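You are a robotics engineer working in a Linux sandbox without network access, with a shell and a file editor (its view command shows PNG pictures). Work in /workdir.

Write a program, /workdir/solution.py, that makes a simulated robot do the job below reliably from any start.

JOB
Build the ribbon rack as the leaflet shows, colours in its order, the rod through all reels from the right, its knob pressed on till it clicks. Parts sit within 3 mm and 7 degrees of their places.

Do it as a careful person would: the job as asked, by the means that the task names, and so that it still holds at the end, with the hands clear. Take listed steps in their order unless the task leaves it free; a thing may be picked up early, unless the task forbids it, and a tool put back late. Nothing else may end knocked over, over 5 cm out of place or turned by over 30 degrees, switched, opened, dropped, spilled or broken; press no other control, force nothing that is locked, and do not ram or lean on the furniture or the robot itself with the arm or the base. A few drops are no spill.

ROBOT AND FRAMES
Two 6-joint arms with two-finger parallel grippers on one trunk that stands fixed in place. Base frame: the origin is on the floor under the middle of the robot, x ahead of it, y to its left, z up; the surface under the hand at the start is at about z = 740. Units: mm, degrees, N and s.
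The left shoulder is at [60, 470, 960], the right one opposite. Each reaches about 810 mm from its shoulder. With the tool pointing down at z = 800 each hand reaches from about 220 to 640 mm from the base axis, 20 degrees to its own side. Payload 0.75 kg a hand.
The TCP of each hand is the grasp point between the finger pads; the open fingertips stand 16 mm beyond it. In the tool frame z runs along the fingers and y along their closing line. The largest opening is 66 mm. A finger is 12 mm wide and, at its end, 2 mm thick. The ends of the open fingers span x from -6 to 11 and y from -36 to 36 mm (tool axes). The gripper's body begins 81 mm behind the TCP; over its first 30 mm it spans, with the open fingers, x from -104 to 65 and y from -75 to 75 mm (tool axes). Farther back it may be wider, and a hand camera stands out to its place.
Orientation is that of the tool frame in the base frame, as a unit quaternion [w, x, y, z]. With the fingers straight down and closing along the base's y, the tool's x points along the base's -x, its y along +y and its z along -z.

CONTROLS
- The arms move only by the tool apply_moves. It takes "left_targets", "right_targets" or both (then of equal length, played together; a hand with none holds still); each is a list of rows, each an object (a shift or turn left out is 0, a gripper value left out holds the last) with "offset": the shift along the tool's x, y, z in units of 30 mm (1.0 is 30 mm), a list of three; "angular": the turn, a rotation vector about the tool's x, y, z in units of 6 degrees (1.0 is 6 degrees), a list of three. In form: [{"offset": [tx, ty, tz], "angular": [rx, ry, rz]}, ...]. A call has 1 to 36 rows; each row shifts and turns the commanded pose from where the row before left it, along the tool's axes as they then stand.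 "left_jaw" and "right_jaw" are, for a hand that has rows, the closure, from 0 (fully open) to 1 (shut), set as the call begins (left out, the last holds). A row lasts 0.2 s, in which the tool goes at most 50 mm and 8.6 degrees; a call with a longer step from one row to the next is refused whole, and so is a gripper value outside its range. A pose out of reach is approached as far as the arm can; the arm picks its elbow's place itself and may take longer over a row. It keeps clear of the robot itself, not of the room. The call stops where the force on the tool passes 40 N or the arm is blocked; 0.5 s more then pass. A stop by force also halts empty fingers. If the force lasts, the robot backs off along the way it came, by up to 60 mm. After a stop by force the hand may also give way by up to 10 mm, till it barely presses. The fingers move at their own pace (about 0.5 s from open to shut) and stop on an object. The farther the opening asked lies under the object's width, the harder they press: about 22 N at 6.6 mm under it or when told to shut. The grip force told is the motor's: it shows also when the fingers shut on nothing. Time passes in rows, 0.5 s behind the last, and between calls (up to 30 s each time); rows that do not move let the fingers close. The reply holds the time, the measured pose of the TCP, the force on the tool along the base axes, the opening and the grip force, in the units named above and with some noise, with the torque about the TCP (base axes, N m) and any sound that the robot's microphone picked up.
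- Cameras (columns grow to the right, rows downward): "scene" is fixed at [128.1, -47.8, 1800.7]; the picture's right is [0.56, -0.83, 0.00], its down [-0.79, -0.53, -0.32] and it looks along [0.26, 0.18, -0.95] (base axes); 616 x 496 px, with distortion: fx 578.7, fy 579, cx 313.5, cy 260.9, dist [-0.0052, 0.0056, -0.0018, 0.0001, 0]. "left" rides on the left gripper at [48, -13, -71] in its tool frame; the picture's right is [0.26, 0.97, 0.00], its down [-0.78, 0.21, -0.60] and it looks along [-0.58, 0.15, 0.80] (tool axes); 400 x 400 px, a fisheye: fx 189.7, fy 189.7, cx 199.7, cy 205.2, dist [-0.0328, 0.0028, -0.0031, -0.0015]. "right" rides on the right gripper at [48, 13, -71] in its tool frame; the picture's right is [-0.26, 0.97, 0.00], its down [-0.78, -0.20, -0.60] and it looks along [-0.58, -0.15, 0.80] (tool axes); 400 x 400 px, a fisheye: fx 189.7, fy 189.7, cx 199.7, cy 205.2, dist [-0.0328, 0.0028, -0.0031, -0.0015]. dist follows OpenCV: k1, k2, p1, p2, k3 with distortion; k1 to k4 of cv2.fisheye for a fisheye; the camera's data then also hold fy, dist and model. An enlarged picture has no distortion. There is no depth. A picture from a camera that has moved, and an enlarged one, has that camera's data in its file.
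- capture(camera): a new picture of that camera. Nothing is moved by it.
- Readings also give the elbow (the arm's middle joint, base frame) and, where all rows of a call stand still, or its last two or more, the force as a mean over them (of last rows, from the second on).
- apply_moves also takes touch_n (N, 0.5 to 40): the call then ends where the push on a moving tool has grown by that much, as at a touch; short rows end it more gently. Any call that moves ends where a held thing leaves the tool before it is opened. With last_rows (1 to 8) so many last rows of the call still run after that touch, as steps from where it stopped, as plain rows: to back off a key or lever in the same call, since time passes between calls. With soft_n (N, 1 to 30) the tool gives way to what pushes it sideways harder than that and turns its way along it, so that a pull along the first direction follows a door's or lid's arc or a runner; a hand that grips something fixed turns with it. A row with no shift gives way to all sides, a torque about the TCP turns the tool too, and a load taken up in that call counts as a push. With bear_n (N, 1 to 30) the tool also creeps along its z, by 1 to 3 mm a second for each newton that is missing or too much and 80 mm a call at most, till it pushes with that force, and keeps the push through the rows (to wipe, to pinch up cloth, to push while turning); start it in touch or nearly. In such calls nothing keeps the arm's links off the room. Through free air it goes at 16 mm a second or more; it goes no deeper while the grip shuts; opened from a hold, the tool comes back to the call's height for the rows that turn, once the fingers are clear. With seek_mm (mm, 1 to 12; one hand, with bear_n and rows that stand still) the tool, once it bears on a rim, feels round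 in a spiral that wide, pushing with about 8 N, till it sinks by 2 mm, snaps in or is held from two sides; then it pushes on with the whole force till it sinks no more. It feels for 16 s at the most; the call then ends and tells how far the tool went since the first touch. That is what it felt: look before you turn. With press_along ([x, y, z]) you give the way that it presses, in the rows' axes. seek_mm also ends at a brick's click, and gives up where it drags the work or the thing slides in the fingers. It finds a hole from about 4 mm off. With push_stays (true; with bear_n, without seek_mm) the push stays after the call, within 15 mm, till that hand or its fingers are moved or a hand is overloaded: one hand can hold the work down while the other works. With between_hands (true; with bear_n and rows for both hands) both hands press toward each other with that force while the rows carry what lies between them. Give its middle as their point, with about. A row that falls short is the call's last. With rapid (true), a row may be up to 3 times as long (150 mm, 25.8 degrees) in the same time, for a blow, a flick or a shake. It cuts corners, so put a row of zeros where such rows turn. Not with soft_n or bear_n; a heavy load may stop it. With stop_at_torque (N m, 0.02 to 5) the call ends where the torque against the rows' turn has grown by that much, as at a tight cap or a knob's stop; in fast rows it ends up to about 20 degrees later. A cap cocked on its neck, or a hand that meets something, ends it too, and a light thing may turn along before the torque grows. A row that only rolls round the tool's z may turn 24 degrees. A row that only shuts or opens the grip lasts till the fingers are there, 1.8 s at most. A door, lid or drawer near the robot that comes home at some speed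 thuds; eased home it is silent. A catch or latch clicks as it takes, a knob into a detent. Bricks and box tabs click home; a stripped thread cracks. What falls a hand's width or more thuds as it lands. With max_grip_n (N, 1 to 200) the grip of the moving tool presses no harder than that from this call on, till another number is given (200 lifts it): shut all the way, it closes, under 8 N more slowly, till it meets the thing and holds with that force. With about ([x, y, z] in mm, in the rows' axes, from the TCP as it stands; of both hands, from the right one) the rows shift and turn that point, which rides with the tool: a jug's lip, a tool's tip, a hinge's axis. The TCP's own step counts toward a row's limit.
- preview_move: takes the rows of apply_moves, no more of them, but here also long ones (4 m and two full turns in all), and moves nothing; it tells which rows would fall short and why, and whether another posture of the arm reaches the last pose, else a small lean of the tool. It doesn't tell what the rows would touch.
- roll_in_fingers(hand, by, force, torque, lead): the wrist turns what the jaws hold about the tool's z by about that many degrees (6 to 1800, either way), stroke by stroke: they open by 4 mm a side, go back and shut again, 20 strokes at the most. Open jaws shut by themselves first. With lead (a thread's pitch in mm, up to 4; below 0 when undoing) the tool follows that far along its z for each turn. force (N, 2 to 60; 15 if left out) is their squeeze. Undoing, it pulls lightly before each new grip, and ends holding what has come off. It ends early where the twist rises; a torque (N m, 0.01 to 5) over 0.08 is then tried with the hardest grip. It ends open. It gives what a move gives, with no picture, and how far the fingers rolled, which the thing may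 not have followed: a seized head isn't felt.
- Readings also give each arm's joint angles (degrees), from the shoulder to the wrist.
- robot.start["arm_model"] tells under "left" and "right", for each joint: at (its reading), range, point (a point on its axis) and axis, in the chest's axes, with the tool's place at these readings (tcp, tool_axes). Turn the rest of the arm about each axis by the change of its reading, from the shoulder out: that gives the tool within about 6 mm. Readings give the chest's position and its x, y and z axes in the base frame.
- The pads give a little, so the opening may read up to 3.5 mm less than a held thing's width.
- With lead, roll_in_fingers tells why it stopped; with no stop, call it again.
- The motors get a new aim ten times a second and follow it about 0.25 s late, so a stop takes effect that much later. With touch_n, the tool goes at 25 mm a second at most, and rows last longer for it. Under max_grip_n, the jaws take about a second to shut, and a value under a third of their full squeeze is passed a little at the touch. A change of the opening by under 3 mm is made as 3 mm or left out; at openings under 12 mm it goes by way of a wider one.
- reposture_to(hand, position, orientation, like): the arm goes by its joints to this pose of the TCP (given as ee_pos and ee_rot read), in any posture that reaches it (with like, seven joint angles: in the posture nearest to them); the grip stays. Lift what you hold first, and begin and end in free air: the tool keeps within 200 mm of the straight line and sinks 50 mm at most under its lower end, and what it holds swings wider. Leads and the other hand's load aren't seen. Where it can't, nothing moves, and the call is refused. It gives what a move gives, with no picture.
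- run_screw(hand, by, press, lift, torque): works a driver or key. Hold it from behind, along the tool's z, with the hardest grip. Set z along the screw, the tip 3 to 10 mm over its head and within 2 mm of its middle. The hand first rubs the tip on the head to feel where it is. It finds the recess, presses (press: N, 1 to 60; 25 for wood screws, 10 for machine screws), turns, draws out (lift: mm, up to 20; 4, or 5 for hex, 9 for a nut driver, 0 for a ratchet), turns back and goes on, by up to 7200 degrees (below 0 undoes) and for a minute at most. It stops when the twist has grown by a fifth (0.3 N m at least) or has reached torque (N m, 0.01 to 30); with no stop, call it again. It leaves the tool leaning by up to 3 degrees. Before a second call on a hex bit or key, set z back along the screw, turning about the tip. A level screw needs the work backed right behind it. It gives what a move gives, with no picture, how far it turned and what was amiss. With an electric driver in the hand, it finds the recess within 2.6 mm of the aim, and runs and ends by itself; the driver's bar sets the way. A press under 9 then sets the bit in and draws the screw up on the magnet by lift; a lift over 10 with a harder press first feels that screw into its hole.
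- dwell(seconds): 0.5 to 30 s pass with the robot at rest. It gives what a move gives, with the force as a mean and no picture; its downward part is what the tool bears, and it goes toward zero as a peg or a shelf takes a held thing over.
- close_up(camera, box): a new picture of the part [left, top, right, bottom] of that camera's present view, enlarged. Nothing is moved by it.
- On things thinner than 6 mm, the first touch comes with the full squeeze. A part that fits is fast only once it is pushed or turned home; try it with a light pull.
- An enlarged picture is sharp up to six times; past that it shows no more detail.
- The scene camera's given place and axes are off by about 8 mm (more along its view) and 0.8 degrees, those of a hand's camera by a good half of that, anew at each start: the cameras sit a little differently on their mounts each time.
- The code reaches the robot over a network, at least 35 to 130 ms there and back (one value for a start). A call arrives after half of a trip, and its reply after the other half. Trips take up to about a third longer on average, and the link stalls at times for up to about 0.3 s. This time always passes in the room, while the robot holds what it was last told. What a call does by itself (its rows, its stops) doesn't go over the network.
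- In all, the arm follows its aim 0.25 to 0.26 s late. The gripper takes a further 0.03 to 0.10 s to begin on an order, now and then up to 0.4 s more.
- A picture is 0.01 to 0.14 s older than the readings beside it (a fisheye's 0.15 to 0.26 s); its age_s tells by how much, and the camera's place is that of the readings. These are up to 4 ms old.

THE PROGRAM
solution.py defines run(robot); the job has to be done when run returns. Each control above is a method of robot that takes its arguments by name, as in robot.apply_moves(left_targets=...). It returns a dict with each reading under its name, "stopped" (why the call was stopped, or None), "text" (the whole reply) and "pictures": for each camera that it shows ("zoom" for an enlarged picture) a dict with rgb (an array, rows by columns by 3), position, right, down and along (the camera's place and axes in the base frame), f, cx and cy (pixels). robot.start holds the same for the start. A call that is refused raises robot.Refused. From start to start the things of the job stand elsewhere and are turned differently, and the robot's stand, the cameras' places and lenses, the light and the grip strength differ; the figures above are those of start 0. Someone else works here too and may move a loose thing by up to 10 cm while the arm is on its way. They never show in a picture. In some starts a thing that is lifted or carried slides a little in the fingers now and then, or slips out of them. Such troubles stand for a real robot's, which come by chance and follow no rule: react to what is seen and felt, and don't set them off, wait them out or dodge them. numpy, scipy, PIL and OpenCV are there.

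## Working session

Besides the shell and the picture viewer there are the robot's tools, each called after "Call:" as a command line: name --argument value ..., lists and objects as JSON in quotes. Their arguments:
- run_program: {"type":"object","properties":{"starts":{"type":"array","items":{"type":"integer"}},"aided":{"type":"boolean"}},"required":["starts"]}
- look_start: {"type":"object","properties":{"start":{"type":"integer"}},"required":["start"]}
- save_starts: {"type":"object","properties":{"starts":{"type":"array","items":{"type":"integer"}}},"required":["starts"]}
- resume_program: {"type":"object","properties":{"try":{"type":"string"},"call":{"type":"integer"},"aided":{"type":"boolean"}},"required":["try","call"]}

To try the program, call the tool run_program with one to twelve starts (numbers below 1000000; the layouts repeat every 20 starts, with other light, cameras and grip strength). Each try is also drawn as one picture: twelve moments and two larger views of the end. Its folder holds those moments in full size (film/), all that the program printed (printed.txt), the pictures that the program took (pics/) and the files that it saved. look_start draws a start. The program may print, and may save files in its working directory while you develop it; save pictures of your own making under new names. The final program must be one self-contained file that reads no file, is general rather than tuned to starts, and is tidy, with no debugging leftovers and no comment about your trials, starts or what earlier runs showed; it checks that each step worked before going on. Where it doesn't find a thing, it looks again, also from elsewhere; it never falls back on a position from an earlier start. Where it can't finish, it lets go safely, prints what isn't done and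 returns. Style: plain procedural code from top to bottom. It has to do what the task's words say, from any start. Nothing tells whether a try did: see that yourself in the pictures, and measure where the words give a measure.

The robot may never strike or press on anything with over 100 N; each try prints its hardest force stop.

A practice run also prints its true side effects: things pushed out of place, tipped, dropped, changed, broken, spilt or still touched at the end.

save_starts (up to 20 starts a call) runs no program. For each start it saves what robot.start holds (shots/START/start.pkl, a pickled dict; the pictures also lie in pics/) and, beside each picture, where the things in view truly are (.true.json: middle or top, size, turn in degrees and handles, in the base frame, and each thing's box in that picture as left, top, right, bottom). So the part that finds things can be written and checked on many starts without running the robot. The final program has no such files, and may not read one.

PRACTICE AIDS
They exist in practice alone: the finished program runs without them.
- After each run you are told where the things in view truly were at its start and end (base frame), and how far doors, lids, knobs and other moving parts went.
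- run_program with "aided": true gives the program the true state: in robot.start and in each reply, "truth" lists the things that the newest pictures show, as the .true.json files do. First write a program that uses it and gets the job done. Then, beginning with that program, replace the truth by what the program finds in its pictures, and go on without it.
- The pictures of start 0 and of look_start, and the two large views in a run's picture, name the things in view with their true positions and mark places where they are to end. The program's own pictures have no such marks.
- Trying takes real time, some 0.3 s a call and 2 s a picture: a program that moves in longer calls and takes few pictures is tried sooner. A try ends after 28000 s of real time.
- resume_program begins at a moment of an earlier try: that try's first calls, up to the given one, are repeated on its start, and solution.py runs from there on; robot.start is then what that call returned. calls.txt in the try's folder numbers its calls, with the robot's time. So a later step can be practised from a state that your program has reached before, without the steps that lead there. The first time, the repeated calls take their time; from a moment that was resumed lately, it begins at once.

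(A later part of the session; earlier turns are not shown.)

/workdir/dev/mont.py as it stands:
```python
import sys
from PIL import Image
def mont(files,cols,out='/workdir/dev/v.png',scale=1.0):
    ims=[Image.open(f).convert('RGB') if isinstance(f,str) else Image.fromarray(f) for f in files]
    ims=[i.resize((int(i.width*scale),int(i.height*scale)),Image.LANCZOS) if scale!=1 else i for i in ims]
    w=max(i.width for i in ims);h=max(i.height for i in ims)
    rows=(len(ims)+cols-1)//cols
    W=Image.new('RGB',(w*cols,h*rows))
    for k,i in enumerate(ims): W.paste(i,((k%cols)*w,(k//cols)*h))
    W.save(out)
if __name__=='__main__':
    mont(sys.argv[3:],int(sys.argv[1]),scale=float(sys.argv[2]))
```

View /workdir/dev/v.png

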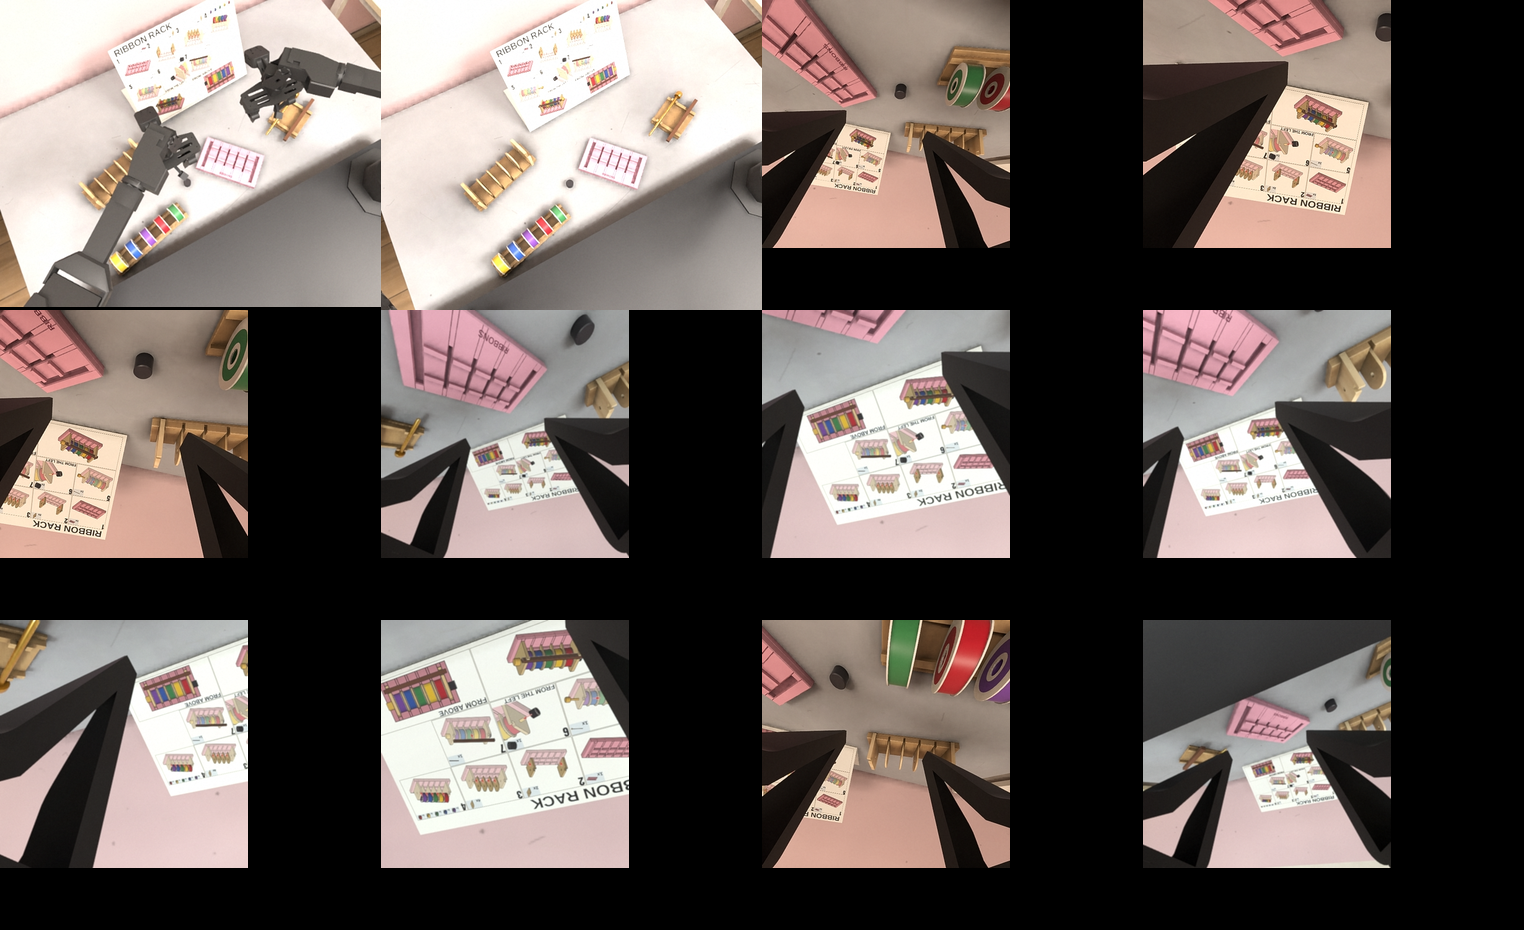

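```bash
cd /workdir/runs/037_start273; tail -75 calls.txt | tr '\n' ';'; echo; ls pics | grep -v json | tail -24 | tr '\n' ' '; python3 /workdir/dev/mont.py 5 0.62 $(ls pics/*zoom.png | tail -17) film/09* film/10* film/11*
```

```text
338 580.0 s reposture_to;339 582.0 s reposture_to;340 582.8 s reposture_to;341 584.5 s reposture_to;342 585.3 s reposture_to;343 592.2 s apply_moves;344 592.4 s close_up;345 594.3 s apply_moves;346 595.8 s apply_moves;347 597.0 s apply_moves;348 599.5 s apply_moves;349 601.2 s apply_moves;350 601.3 s close_up;351 607.5 s apply_moves;352 607.6 s close_up;353 610.5 s close_up;354 612.5 s close_up;355 619.2 s apply_moves;356 619.4 s close_up;357 627.8 s apply_moves;358 628.7 s apply_moves;359 628.8 s close_up;360 630.1 s reposture_to;361 633.1 s apply_moves;362 633.3 s close_up;363 635.6 s apply_moves;364 635.7 s close_up;365 637.2 s apply_moves;366 638.8 s apply_moves;367 640.4 s apply_moves;368 646.9 s apply_moves;369 648.5 s reposture_to;370 649.3 s reposture_to;371 650.9 s reposture_to;372 651.7 s reposture_to;373 653.5 s reposture_to;374 654.3 s reposture_to;375 655.8 s reposture_to;376 656.7 s reposture_to;377 664.3 s apply_moves;378 664.4 s close_up;379 666.3 s apply_moves;380 667.8 s apply_moves;381 669.0 s apply_moves;382 671.0 s apply_moves;383 672.7 s apply_moves;384 672.8 s close_up;385 679.7 s apply_moves;386 679.8 s close_up;387 682.8 s close_up;388 684.3 s close_up;389 691.1 s apply_moves;390 691.3 s close_up;391 699.5 s apply_moves;392 699.6 s close_up;393 700.9 s reposture_to;394 703.8 s apply_moves;395 703.9 s close_up;396 706.0 s apply_moves;397 706.1 s close_up;398 707.5 s apply_moves;399 709.1 s apply_moves;400 710.8 s apply_moves;401 717.0 s apply_moves;402 718.7 s reposture_to;403 726.3 s apply_moves;404 726.4 s close_up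;405 728.1 s apply_moves;406 729.5 s apply_moves;407 730.8 s apply_moves;408 733.2 s apply_moves;409 734.9 s apply_moves;410 735.0 s close_up;411 741.9 s apply_moves;412 742.7 s reposture_to;
358_zoom.png 379_zoom.png 380_zoom.png 381_zoom.png 389_zoom.png 396_zoom.png 398_zoom.png 399_zoom.png 400_zoom.png 402_zoom.png 406_zoom.png 409_zoom.png 411_zoom.png 426_zoom.png 432_zoom.png 434_zoom.png 435_zoom.png 436_zoom.png 438_zoom.png 441_zoom.png 444_zoom.png 446_zoom.png 453_zoom.png 459_zoom.png 
```

View /workdir/dev/v.png

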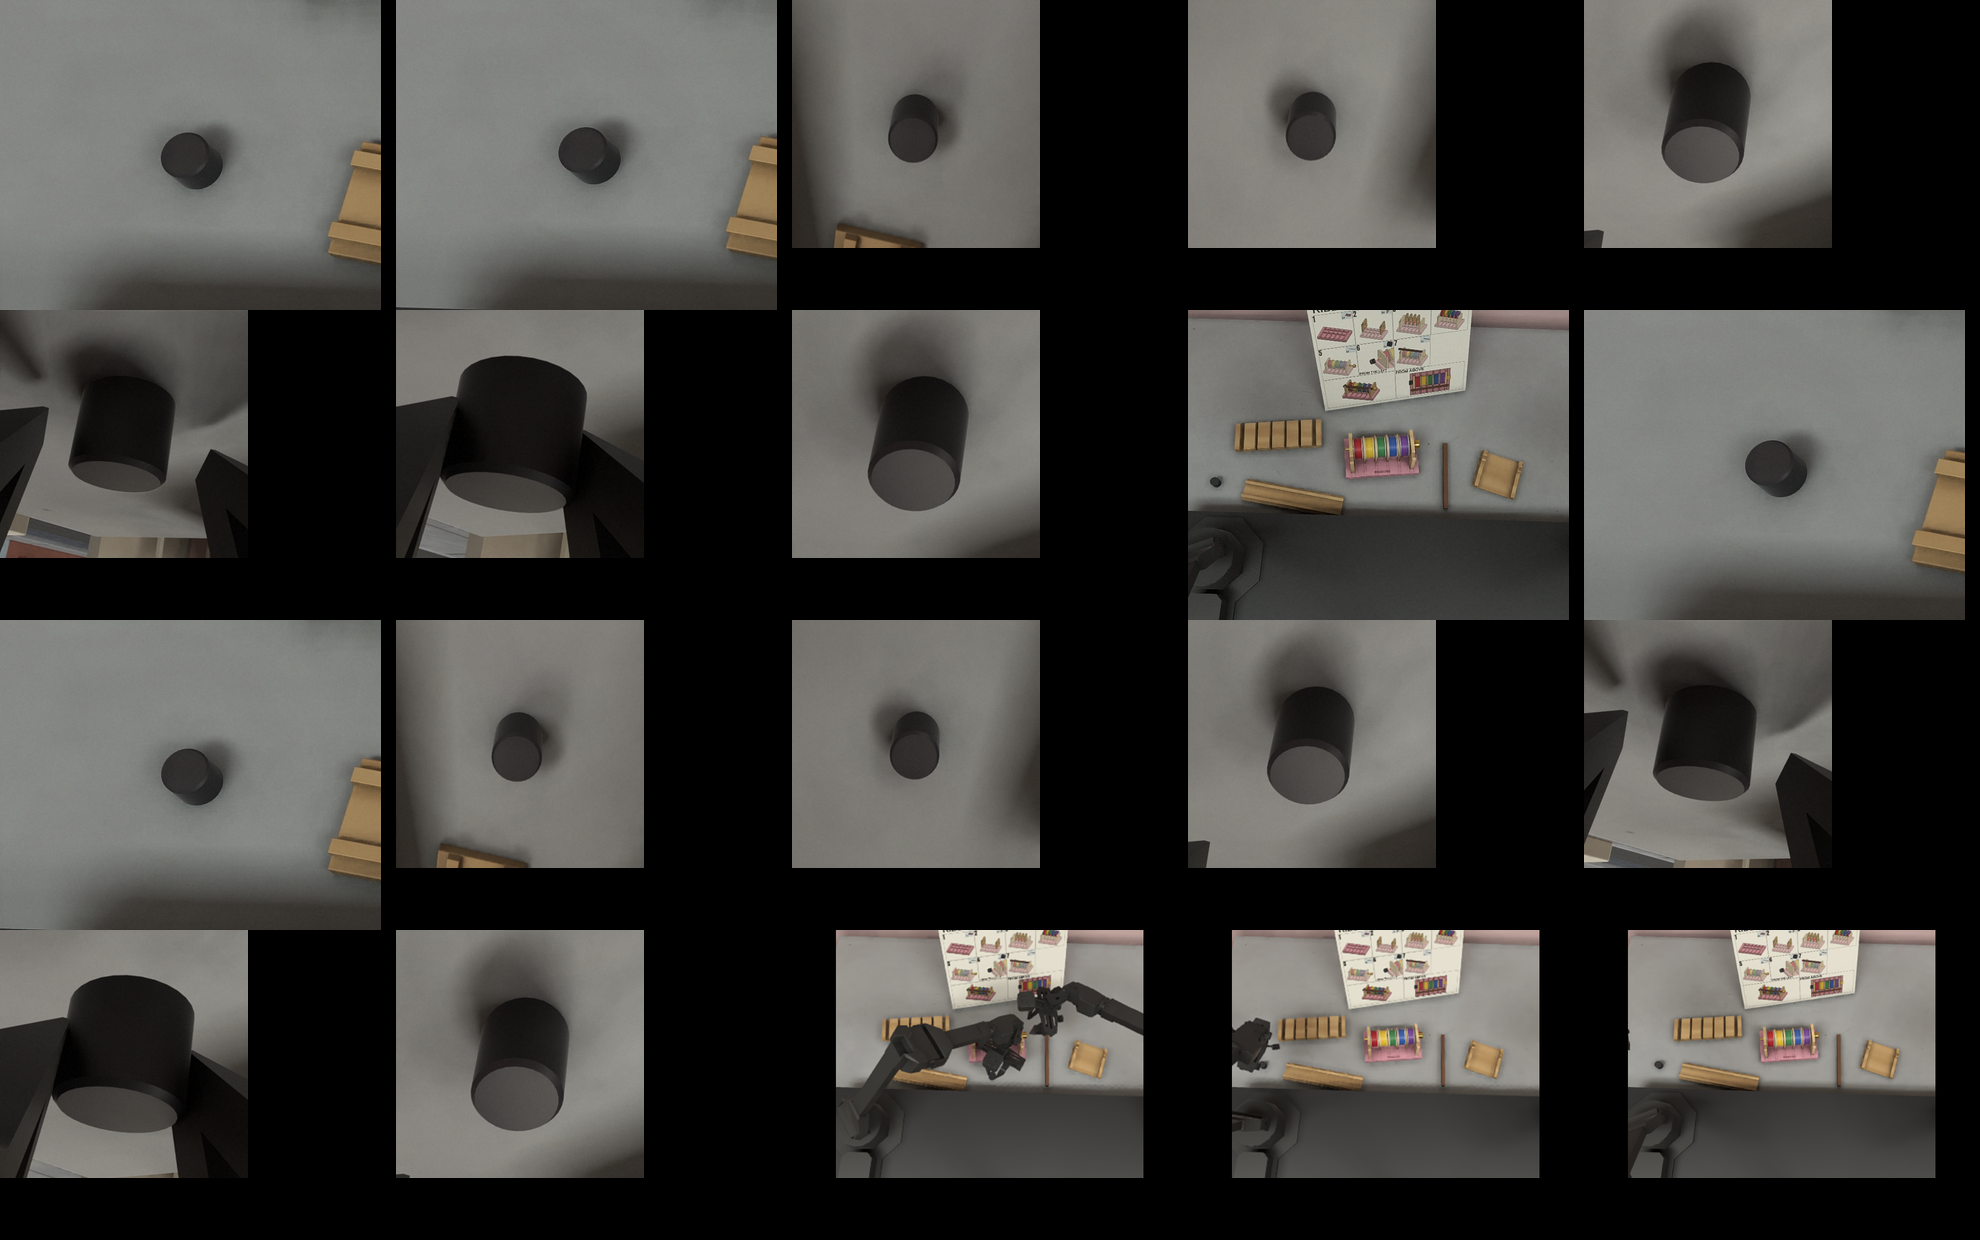

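```bash
cd /workdir/runs/037_start273; sed -n 290,340p calls.txt | tr '\n' ';'; echo; ls pics | grep -v json | tail -36 | head -16 | tr '\n' ' '; python3 /workdir/dev/mont.py 5 0.62 $(ls pics/*zoom.png | tail -33 | head -15); cat /workdir/dev/src/room.py; sed -n '/^def route/,$p' /workdir/dev/src/move.py | head -5; grep -n "^def " /workdir/dev/src/move.py
```

```text
290 489.9 s close_up;291 492.8 s apply_moves;292 492.9 s close_up;293 496.0 s apply_moves;294 496.1 s close_up;295 499.5 s apply_moves;296 499.7 s close_up;297 500.2 s close_up;298 501.5 s apply_moves;299 502.5 s apply_moves;300 503.6 s apply_moves;301 504.6 s apply_moves;302 504.7 s close_up;303 506.2 s reposture_to;304 514.2 s apply_moves;305 515.6 s apply_moves;306 515.7 s close_up;307 518.1 s apply_moves;308 518.2 s close_up;309 519.7 s apply_moves;310 520.7 s apply_moves;311 522.3 s apply_moves;312 523.1 s apply_moves;313 524.6 s apply_moves;314 525.4 s apply_moves;315 525.5 s close_up;316 526.4 s reposture_to;317 528.6 s apply_moves;318 529.5 s reposture_to;319 531.1 s apply_moves;320 532.6 s apply_moves;321 534.8 s apply_moves;322 535.8 s reposture_to;323 538.1 s apply_moves;324 538.9 s reposture_to;325 541.3 s apply_moves;326 542.4 s reposture_to;327 544.6 s apply_moves;328 545.4 s reposture_to;329 547.2 s reposture_to;330 548.1 s reposture_to;331 555.9 s apply_moves;332 558.6 s apply_moves;333 564.5 s apply_moves;334 564.6 s close_up;335 573.7 s close_up;336 577.2 s close_up;337 579.1 s reposture_to;338 580.0 s reposture_to;339 582.0 s reposture_to;340 582.8 s reposture_to;
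323_zoom.png 326_zoom.png 328_zoom.png 330_zoom.png 332_zoom.png 334_zoom.png 336_zoom.png 338_zoom.png 339_zoom.png 344_zoom.png 349_zoom.png 351_zoom.png 358_zoom.png 379_zoom.png 380_zoom.png 381_zoom.png 

# ---------------------------------------------------------------- keeping clear of things

def hull_of(corners, step=3.5):
    """A convex body: its planes, points along its edges, and the middle and half size of its box."""
    hull = ConvexHull(corners)
    skin = [corners[hull.vertices]]
    for face, others in enumerate(hull.neighbors):
        for other in others:
            if other > face and hull.equations[face, :3] @ hull.equations[other, :3] < 0.9999:
                a, b = corners[np.intersect1d(hull.simplices[face], hull.simplices[other])]
                skin.append(np.linspace(a, b, int(np.linalg.norm(b - a) / step) + 2)[1:-1])
    centre = (corners.min(axis=0) + corners.max(axis=0)) / 2
    return {"planes": np.unique(hull.equations.round(5), axis=0), "skin": np.vstack(skin), "centre": centre,
            "half": corners.max(axis=0) - centre}


BODIES = {kind: hull_of(shape["corners"]) for kind, shape in SHAPES.items()}
BODIES["base"] = hull_of(box_corners((-100, 100), (-58, 58), (0, BASE_TOP)))
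FINGERS = [hull_of(corners) for corners in np.split(finger_shape(0)["corners"], 4)]
WRIST = [hull_of(box_corners(*sides)) for sides in (
    ((-28, 28), (-76, 76), (-108, -76)), ((28, 66), (-27, 27), (-92, -61)),
    ((-106, -28), (-25, 25), (-142, -81)), ((-38, 38), (-38, 38), (-225, -108)))]
SIGHT = hull_of(np.vstack([box_corners([48], (-13, 13), [-71]), box_corners((0, 100), (-30, 30), [60])]), 10)
PLATFORM = hull_of(box_corners((0, 182), (-620, 620), (780, 836)), 10)
COLUMN = hull_of(np.vstack([ring(x, 0, 0, 85, 8) for x in (-20, 130)]), 10)
ROBOT = [(PLATFORM, np.eye(4))] + [(COLUMN, shift(*at) @ turn(EY, 90)) for at in SHOULDER.values()]


def body_of(name):
    return BODIES[kind_of(name)]


def middle_of(w, name):
    return apply(where(w, name), body_of(name)["centre"])


def gripper(T, width):
    """The bodies of a gripper, each with its pose."""
    return [(b, T @ shift(y=np.sign(b["centre"][1]) * width / 2)) for b in FINGERS] + [(b, T) for b in WRIST]


def held(w, hand):
    return next((name for name in w["things"] if w["parent"][name] == hand), None)


def load_of(w, hand, T, width=None):
    """The bodies that move with a hand."""
    name = held(w, hand)
    bodies = gripper(T, opening(w, hand) if width is None else width)
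    return bodies + [(body_of(name), T @ w["value"][name])] if name else bodies


def standing(w, but=()):
    """The bodies of the robot's platform and of the things that no hand holds."""
    names = [name for name in w["things"] if name not in but and w["parent"][name] not in SIDE]
    return ROBOT + [(body_of(name), where(w, name)) for name in names]


def other_hand(hand):
    return "right" if hand == "left" else "left"


def in_the_way(w, hand, but=()):
    other = other_hand(hand)
    return standing(w, but) + load_of(w, other, where(w, other))


def gap(movers, others, enough=30.0):
    """About the least distance between two sets of bodies; below 0 where they overlap."""
    if not others:
        return enough
    centres = np.array([apply(T, body["centre"]) for body, T in others])
    halves = np.array([np.abs(T[:3, :3]) @ body["half"] for body, T in others])
    for a, A in movers:
        apart = (np.abs(centres - apply(A, a["centre"])) - halves - np.abs(A[:3, :3]) @ a["half"]).max(axis=1)
        for k in np.flatnonzero(apart < enough):
            b, B = others[k]
            T = inv(B) @ A
            depths = apply(T, a["skin"]) @ b["planes"][:, :3].T + b["planes"][:, 3]
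            if depths.min(axis=0).max() < enough:
                back = apply(inv(T), b["skin"]) @ a["planes"][:, :3].T + a["planes"][:, 3]
                enough = min(enough, depths.max(axis=1).min(), back.max(axis=1).min())
    return enough


def over_table(movers):
    return min((body["skin"] @ T[2, :3]).min() + T[2, 3] for body, T in movers) - TABLE
11:def lead_of(hand, q):
23:def reading_for(w, hand, T):
28:def room_at(hand, T):
35:def rows_through(w, hand, aims):
48:def anchor(w, hand):
60:def command(w, joints, **options):
75:def commanded(w, hand):
79:def led(w, hand, path):
92:def relax(w, hands):
97:def glide(hand, start, goal, stride):
113:def track(hand, start, goals, stride):
121:def jaw_option(hand, width):
125:def follow(w, hand, poses, width=None):
131:def move(w, hand, goals, speed=60.0, width=None):
135:def set_jaw(w, hand, width):
139:def raised(T, mm):
143:def drawn_in(hand, T):
151:def lifted(hand, T, mm):
157:def travel(w, hand, goal, width=None, margin=16.0):
188:def miss(w, hand, goal, point):
194:def settle(w, hand, goal, frame, limits, point=PINCH, degrees=1.2, tries=8):
```

View /workdir/dev/v.png

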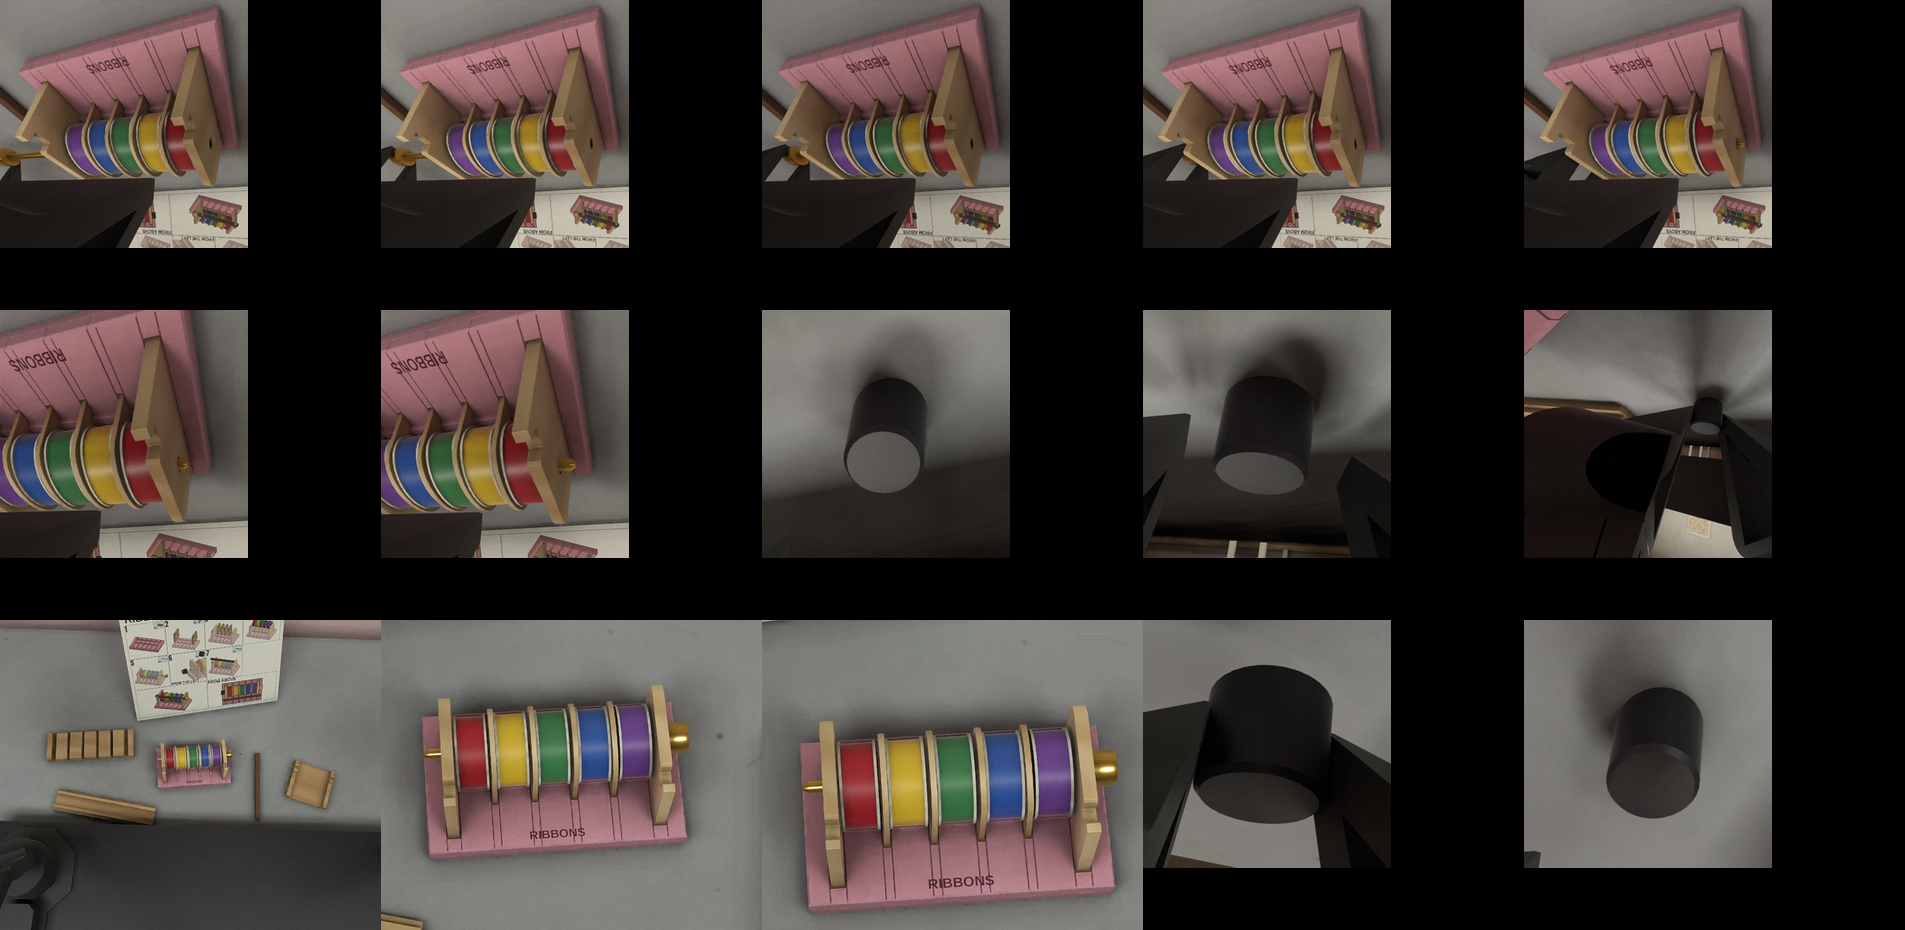

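```bash
cd /workdir/dev; sed -n 28,186p src/move.py; cat src/handle.py | sed -n 1,40p >/dev/null; grep -n "^def " src/handle.py; sed -n 176,234p src/grip.py
```

```text
def room_at(hand, T):
    """How many mm of reach are left at a tool pose; below 0 where it is out of reach."""
    q, left = joints_for(hand, T)
    inside = np.degrees(np.minimum(q - JOINT_RANGE[:, 0], JOINT_RANGE[:, 1] - q)) - [6, 3, 8, 8, 6, 12]
    return min(left - 3, 3 * inside[[0, 1, 3, 4, 5]].min(), 3 * (np.degrees(q[4]) - 15), 3 * (168 - np.degrees(q[2])))


def rows_through(w, hand, aims):
    rows = []
    for T in aims:
        d = six(inv(w["aim"][hand]) @ T)
        n = int(max(np.linalg.norm(d[:3]) / 48, np.degrees(np.linalg.norm(d[3:])) / 8.3)) + 1
        start = w["aim"][hand]
        for k in range(1, n + 1):
            step = six(inv(w["aim"][hand]) @ start @ small(d * k / n))
            rows.append({"offset": (step[:3] / 30).tolist(), "angular": (np.degrees(step[3:]) / 6).tolist()})
            w["aim"][hand] = w["aim"][hand] @ small(step)
    return rows


def anchor(w, hand):
    """Commands the pose that the hand has, so that the commanded pose is known again."""
    q = w["joints"][hand] + lead_of(hand, w["joints"][hand])[0]
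    T = chain(hand, q)[0]
    try:
        take_reply(w, w["robot"].reposture_to(hand=hand, position=T[:3, 3].tolist(), orientation=to_quat(T[:3, :3]),
                                              like=w["reply"][hand + "_joint angles"]))
    except w["robot"].Refused:
        T = w["read"][hand]
    w["aim"][hand] = T


def command(w, joints, **options):
    """Plays lists of commanded joint angles, one list for each hand that moves."""
    rows = {hand: rows_through(w, hand, [chain(hand, q)[0] for q in qs]) for hand, qs in joints.items()}
    count = max(len(r) for r in rows.values())
    for first in range(0, count, 36):
        targets = {hand + "_targets": (r + [{"offset": [0, 0, 0]}] * count)[first:min(first + 36, count)]
                   for hand, r in rows.items()}
        take_reply(w, w["robot"].apply_moves(**targets, **options))
        why = w["reply"]["stopped"]
        if why:
            for hand in joints:
                anchor(w, hand)
            raise Trouble(why)


def commanded(w, hand):
    return joints_for(hand, w["aim"][hand])[0]


def led(w, hand, path):
    """Commands that take the joints along a path of readings."""
    last, result = w["joints"][hand], []
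    sag, friction = lead_of(hand, last)
    strain = np.clip((commanded(w, hand) - last - sag) / friction, -1, 1)
    for q in path:
        sag, friction = lead_of(hand, q)
        strain = np.clip(strain + (q - last) / np.radians(0.06), -1, 1)
        result.append(q + sag + strain * friction)
        last = q
    return result


def relax(w, hands):
    """Lets the hands stop pressing, where they are."""
    command(w, {hand: led(w, hand, [w["joints"][hand]] * 3) for hand in hands})


def glide(hand, start, goal, stride):
    """Tool poses from one to another. In a wide swing the wrist goes straight and its joints turn evenly."""
    qa, qb = joints_for(hand, start)[0], joints_for(hand, goal)[0]
    twist = rotvec(start[:3, :3].T @ goal[:3, :3])
    swing = max(np.abs(qb - qa)[3:].max(), np.linalg.norm(twist))
    n = int(max(np.linalg.norm(goal[:3, 3] - start[:3, 3]) / stride, np.degrees(swing) / 7.5)) + 1
    poses = []
    for s in np.arange(1, n + 1) / n:
        T = pose(start[:3, 3] + s * (goal[:3, 3] - start[:3, 3]), start[:3, :3] @ rot(s * twist))
        if swing > 0.8:
            T[:3, :3] = chain(hand, qa + s * (qb - qa))[0][:3, :3]
            T[:2, 3] += HAND * (T[:2, 2] - start[:2, 2] - s * (goal[:2, 2] - start[:2, 2]))
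        poses.append(T)
    return poses


def track(hand, start, goals, stride):
    """Tool poses, one a row, through the goals, with a pause at each."""
    poses = []
    for goal in goals:
        poses += glide(hand, poses[-1] if poses else start, goal, stride) + [goal]
    return poses


def jaw_option(hand, width):
    return {} if width is None else {hand + "_jaw": float(np.clip(1 - width / 66, 0, 1))}


def follow(w, hand, poses, width=None):
    if min(room_at(hand, T) for T in poses) < min(-4, room_at(hand, where(w, hand))):
        raise Trouble("a place is out of the %s hand's reach" % hand)
    command(w, {hand: led(w, hand, [reading_for(w, hand, T) for T in poses])}, **jaw_option(hand, width))


def move(w, hand, goals, speed=60.0, width=None):
    follow(w, hand, track(hand, where(w, hand), goals, 0.2 * speed), width)


def set_jaw(w, hand, width):
    command(w, {hand: [commanded(w, hand)] * 4}, **jaw_option(hand, width))


def raised(T, mm):
    return shift(z=mm) @ T


def drawn_in(hand, T):
    """The pose, moved level towards the shoulder as far as its reach asks for."""
    inward = unit((SHOULDER[hand] - T[:3, 3] + HAND * T[:3, 2]) * [1, 1, 0])
    while -150 < joints_for(hand, T)[1] < 8:
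        T = pose(2 * inward) @ T
    return T


def lifted(hand, T, mm):
    """The pose raised by so many mm, or by as many as the arm allows."""
    poses = (drawn_in(hand, raised(T, z)) for z in np.linspace(mm, 0, 12))
    return next((U for U in poses if room_at(hand, U) > 0), T)


def travel(w, hand, goal, width=None, margin=16.0):
    """Goes to a pose in free air, no higher than the things on the way ask for."""
    start, others = where(w, hand), in_the_way(w, hand)
    wide = max(opening(w, hand), width or 0)

    def free(T):
        bodies = load_of(w, hand, T, wide)
        return min(gap(bodies, others, margin), over_table(bodies))

    limits, best = (free(start) - 1.5, free(goal) - 1.5), (-np.inf, None)
    for rise in (0, 12, 25, 40, 55, 70, 90, 115, 145):
        level = max(start[2, 3], goal[2, 3]) + rise
        vias = [lifted(hand, T, level - T[2, 3]) for T in (start, goal)]
        poses = track(hand, start, [T for T, end in zip(vias, (start, goal)) if T[2, 3] > end[2, 3] + 1] + [goal], 30)
        worst = min(room_at(hand, T) for T in poses) - min(0, room_at(hand, start))
        for a, b in zip([start] + poses, poses):
            for T in glide(hand, a, b, 10):
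                need = min(limit + 0.5 * np.linalg.norm(T[:2, 3] - end[:2, 3])
                           for limit, end in zip(limits, (start, goal)))
                worst = min(worst, free(T) - min(need, margin - 1))
            if worst < best[0]:
                break
        if worst > best[0]:
            best = (worst, poses)
        if worst >= 0:
            break
    if best[0] < -8:
        raise Trouble("the %s hand has no free way" % hand)
    follow(w, hand, best[1], width)

16:def fitting_grips(w, name):
25:def any_grips(kind):
41:def open_spots(w, name, others):
52:def free_places(w, name, others):
65:def plan_shift(w, name, others, handy):
90:def drag_way(w, name, others):
110:def plan_drag(w, name, others):
130:def drag(w, name, others):
144:def put_down(w, hand, T):
158:def lay_aside(w, hand):
167:def shift_part(w, name, taken=()):
    expect(w, hand, corners_of(w, name), names, 0.2)
    if gap(gripper(goal(), width), standing(w, (name,))) < planned - 3:
        raise Trouble("the %s needs another grip where it is now" % name)
    move(w, hand, [above(goal(), mm) for mm in (33, 0)])
    if miss(w, hand, goal(), PINCH)[0][2] < -6:
        raise lost(w, name)
    expect(w, hand, corners_of(w, name), names, 0.2)
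    if not settle(w, hand, goal(), where(w, hand), limits):
        relax(w, [hand])
    set_jaw(w, hand, 0)
    if not firm(w, hand, thickness):
        raise lost(w, name)
    hang(w, name, hand, between(w, hand, name) @ twin, spread_of(0.5, 0.5))


def release(w, hand, T=None):
    """Lets a thing go, on the table at the pose T or else in the rack."""
    name = held(w, hand)
    width = span(name, inv(w["value"][name]))[1]
    if T is None:
        hang(w, name, "base", between(w, "base", name), spread_of(1.5, 1.5))
    else:
        leave_at(w, name, T, 4, 3)
    set_jaw(w, hand, width)


def jostle(w, name, mm=1.0, degrees=0.6):
    """Allows for a thing having slid on the table."""
    loosen(w, name, upright_spread(where(w, name), mm, 0.02, 0.01, degrees))


def carrying(w, hand, T):
    """The tool pose at which the thing in a hand has the pose T."""
    return T @ inv(w["value"][held(w, hand)])


def leeway(hand, T):
    """How many mm a hand has to spare at a pose: in its reach, and before it or its sight meets the robot itself."""
    room = room_at(hand, T)
    return room if room < 0 else min(room, 3 * gap(gripper(T, 42), ROBOT, 20) - 30, 15 + gap([(SIGHT, T)], ROBOT, 15))


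def ease(hand, T, width, others):
    """How well a hand gets to a pose among other things: 23 at best, below 0 where it is cramped."""
    if T[2, 2] > -0.45:
        return -1000.0
    room = min(room_at(hand, T), room_at(hand, above(T, 45)))
    if room < 0:
        return room - 100
    bodies = gripper(T, width)
    clearance = min(gap(bodies, others, 5), over_table(bodies[:4]) + 2, over_table(bodies[4:]) - 1)
    return min(room / 2, 8) + 3 * clearance - 2 * abs(T[2, 1])


def easiest(hand, name, T, grip, others):
    """The ease of a grip on a thing at the pose T, and the twin that gives it."""
    width = span(name, grip)[1]
    options = [(ease(hand, T @ S @ grip, width, others), S) for S in SYMMETRY[kind_of(name)]]
    return max(options, key=lambda option: option[0])
```

```bash
cd /workdir/runs/037_start273; cat pics/351_zoom.json | tr -d ' \n' | cut -c1-600; echo; ls; python3 /workdir/dev/mont.py 2 1.3 film/08* film/09* pics/351_zoom.png
```

```text
{"position":[314.2,72.5,798.3],"right":[-0.2998,-0.938,-0.1739],"down":[-0.3986,-0.0424,0.9161],"along":[-0.8667,0.344,-0.3612],"f":526.3,"cx":164.9,"cy":328.2,"age_s":0.194}

calls.txt
film
film.png
pics
printed.txt
solution.py
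```

View /workdir/dev/v.png

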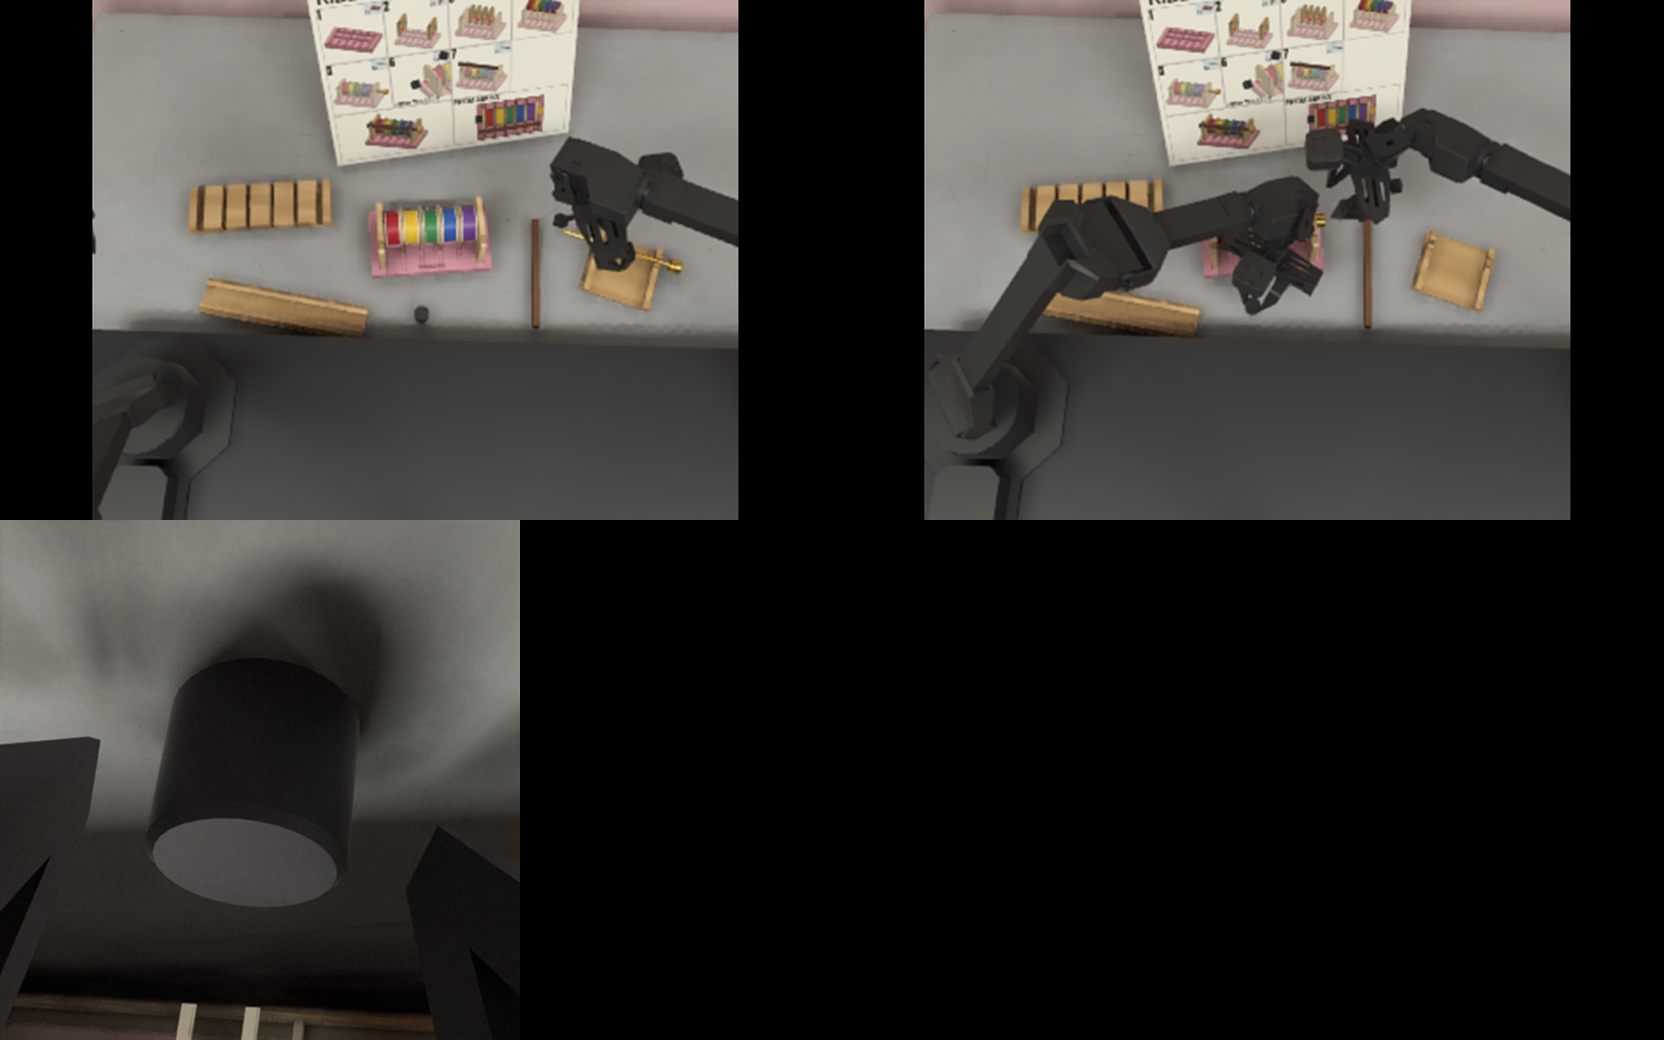

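```bash
cd /workdir/runs; cat 037_start273/pics/358_zoom.json | tr -d ' \n'; echo; cat 03[0-4]_start*/log.txt | grep -E 'TEXT|STOPPED|REFUSED' | sed -E 's/^\[[0-9]+\] //; s/[0-9]+(\.[0-9]+)?/N/g' | cut -c1-260 | sort | uniq -c | sort -rn | head -20; for d in 03[134]_start1[35]3 033_start213; do python3 ../dev/lg.py $d 0 900 'GRASP left knob' ; done 2>/dev/null; cd ../dev; sed -n 1,27p src/move.py; sed -n 186,222p src/move.py;  sed -n 1,24p src/handle.py
```

```text
{"position":[317.8,78.7,794.4],"right":[-0.2706,-0.9467,-0.1748],"down":[-0.396,-0.0561,0.9166],"along":[-0.8775,0.3173,-0.3597],"f":173.7,"cx":281.6,"cy":201.7,"age_s":0.219}
     40 TEXT ['heard: snap']
     15 TEXT ['heard: thud']
     14 STOPPED stopped in row N (left hand): the held thing left the tool; the commanded pose is now the measured one
      9 STOPPED stopped in row N (right hand): the held thing left the tool; the commanded pose is now the measured one
      4 TEXT ['heard: thud', 'stops so far: N, the hardest at N N']
      3 TEXT ['heard: snap', 'stops so far: N, the hardest at N N']
      2 STOPPED stopped in row N (right hand): the force on the tool passed its limit at N N (the readings are from after the stop); the commanded pose is now the measured one
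      2 REFUSED reposture_to it found no way there; nothing moved
      1 STOPPED stopped in row N (left hand): the force on the tool passed its limit at N N (the readings are from after the stop); the commanded pose is now the measured one
      1 STOPPED stopped in row N (left hand): the arm was blocked; the commanded pose is now the measured one
39 GRASP left knob ease 23.0 z [-0.2 -0. -0.9] y [-0. 1. 0.]
464 GRASP left knob ease 23.0 z [0.3 -0.5 -0.7] y [0.8 0.5 -0.]
489 GRASP left knob ease 5.7 z [0.2 0.0 -0.9] y [-0.5 0.7 -0.1]
504 GRASP left knob ease 17.2 z [0.4 0.1 -0.8] y [0.0 -0.9 -0.1]
39 GRASP left knob ease 23.0 z [-0.2 -0.0 -0.9] y [-0.1 1. -0.]
432 GRASP left knob ease 23.0 z [0.5 0.1 -0.8] y [-0.3 0.9 0.]


# ---------------------------------------------------------------- moving
# The joints sag under their load and stick until the command leads them by their friction, so
# each command carries that lead.

class Trouble(Exception):
    """A step did not go as planned."""


def lead_of(hand, q):
    """The lead (radians) that each joint needs against its load, and against its friction."""
    T, points, axes = chain(hand, q)
    weights = [(2, (points[1] + points[2]) / 2, 7.8), (4, (points[2] + points[3]) / 2, 7.8),
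               (6, points[3] + 80 * T[:3, 2], 6.9)]
    load = sum(np.sum(np.cross(at - points, -EZ * newtons) * axes, axis=1) * (np.arange(6) < last)
               for last, at, newtons in weights) / 1000
    sag = -load * [0, 0.162, 0.14, 0.8, 0.45, 0]
    friction = np.array([0.06, 0.1, 0.1, 0.16, 0.16, 0.16]) + np.abs(load) * [0, 0.095, 0.11, 0, 0, 0]
    return np.radians(sag), np.radians(friction)


def reading_for(w, hand, T):
    """The joint readings at which the tool truly has the pose T."""
    return joints_for(hand, T @ inv(w["value"][hand]))[0] - w["value"][hand + " joints"]




def miss(w, hand, goal, point):
    """How far a point of the tool is from where it is at the goal (mm), and the turn left (radians)."""
    here = where(w, hand)
    return apply(goal, point) - apply(here, point), rotvec(goal[:3, :3] @ here[:3, :3].T)


def settle(w, hand, goal, frame, limits, point=PINCH, degrees=1.2, tries=8):
    """Works a point of the tool to within limits (mm along a frame's axes) of its goal, in small steps
    of as few joints as will do. The wrist, which moves in jumps, is left alone while it can be."""
    scale = frame[:3, :3].T / np.array(limits, float)[:, None]
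    for left in range(tries, -1, -1):
        off, twist = miss(w, hand, goal, point)
        turned = np.degrees(np.linalg.norm(twist)) > degrees
        if np.abs(scale @ off).max() < 1 and not turned:
            return True
        if not left or np.linalg.norm(w["reply"][hand + "_force"]) > 24:
            return False
        q = w["joints"][hand]
        T, points, axes = chain(hand, q)
        levers = np.cross(axes, apply(T, point) - points)
        step = np.zeros(6)
        if turned:
            step = reading_for(w, hand, goal) - q
            step[np.abs(step) < np.radians([0.04, 0.1, 0.1, 0.25, 0.25, 0.25])] = 0
        else:
            for group in ([0], [2], [0, 2], [1], [0, 1], [1, 2], [0, 1, 2]):
                A = scale @ levers[group].T
                amounts = np.linalg.solve(A.T @ A + 2e3 * np.eye(len(group)), A.T @ scale @ off)
                if np.abs(scale @ off - A @ amounts).max() < 0.7 or len(group) == 3:
                    step[group] = amounts
                    break
        sag, friction = lead_of(hand, q)
        aim, way = commanded(w, hand), np.sign(step)
        strain = np.maximum(way * (aim - q - sag), 0.7 * friction)
        command(w, {hand: [np.where(way != 0, q + sag + way * strain + 0.75 * step, aim)] * 2})


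# ---------------------------------------------------------------- shifting loose parts about

GRIPS = {"end": [grip_at((0, 0, 66), 90, tilt) for tilt in (22, 28, 34, 16, 40, 46, 51)],
         "divider": [grip_at((0, 0, 62), 90, tilt) for tilt in (22, 28, 34, 16, 40, 46)],
         "reel": [grip_at((0, 0, 1), 0, tilt) for tilt in (8, 14, 0, -8)],
         "reel 0": [grip_at((3, 0, 1), 0, tilt) for tilt in (-5, 0, 5, 10)],
         "reel 4": [grip_at((-3, 0, 1), 0, tilt) for tilt in (15, 20, 10)],
         "rod": [grip_at((9, 0, 0), 180, tilt) for tilt in (25, 15, 35)],
         "knob": [turn(EY, -90) @ grip_at((0, 0, 2), 0, tilt) for tilt in (42, 38, 34, 55, 62)],
         "bar": [grip_at((0, 0, 2.5), 0, tilt) for tilt in (15, 25, 5, 35)]}
DRAG_PRESS = 13


def fitting_grips(w, name):
    """The hand that fits a part, and the grips that it can do that with, the best first.
    A plate is left to the right hand only where the left one is cramped at its slot."""
    grips, seat = GRIPS.get(name) or GRIPS[kind_of(name)], where(w, "base") @ SEAT[name]
    if kind_of(name) in EDGEWISE:
        return max(SIDE, key=lambda hand: min(2, max(leeway(hand, seat @ grip) for grip in grips))), grips
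    return "right" if name in ("rod", "bar") else "left", grips
```

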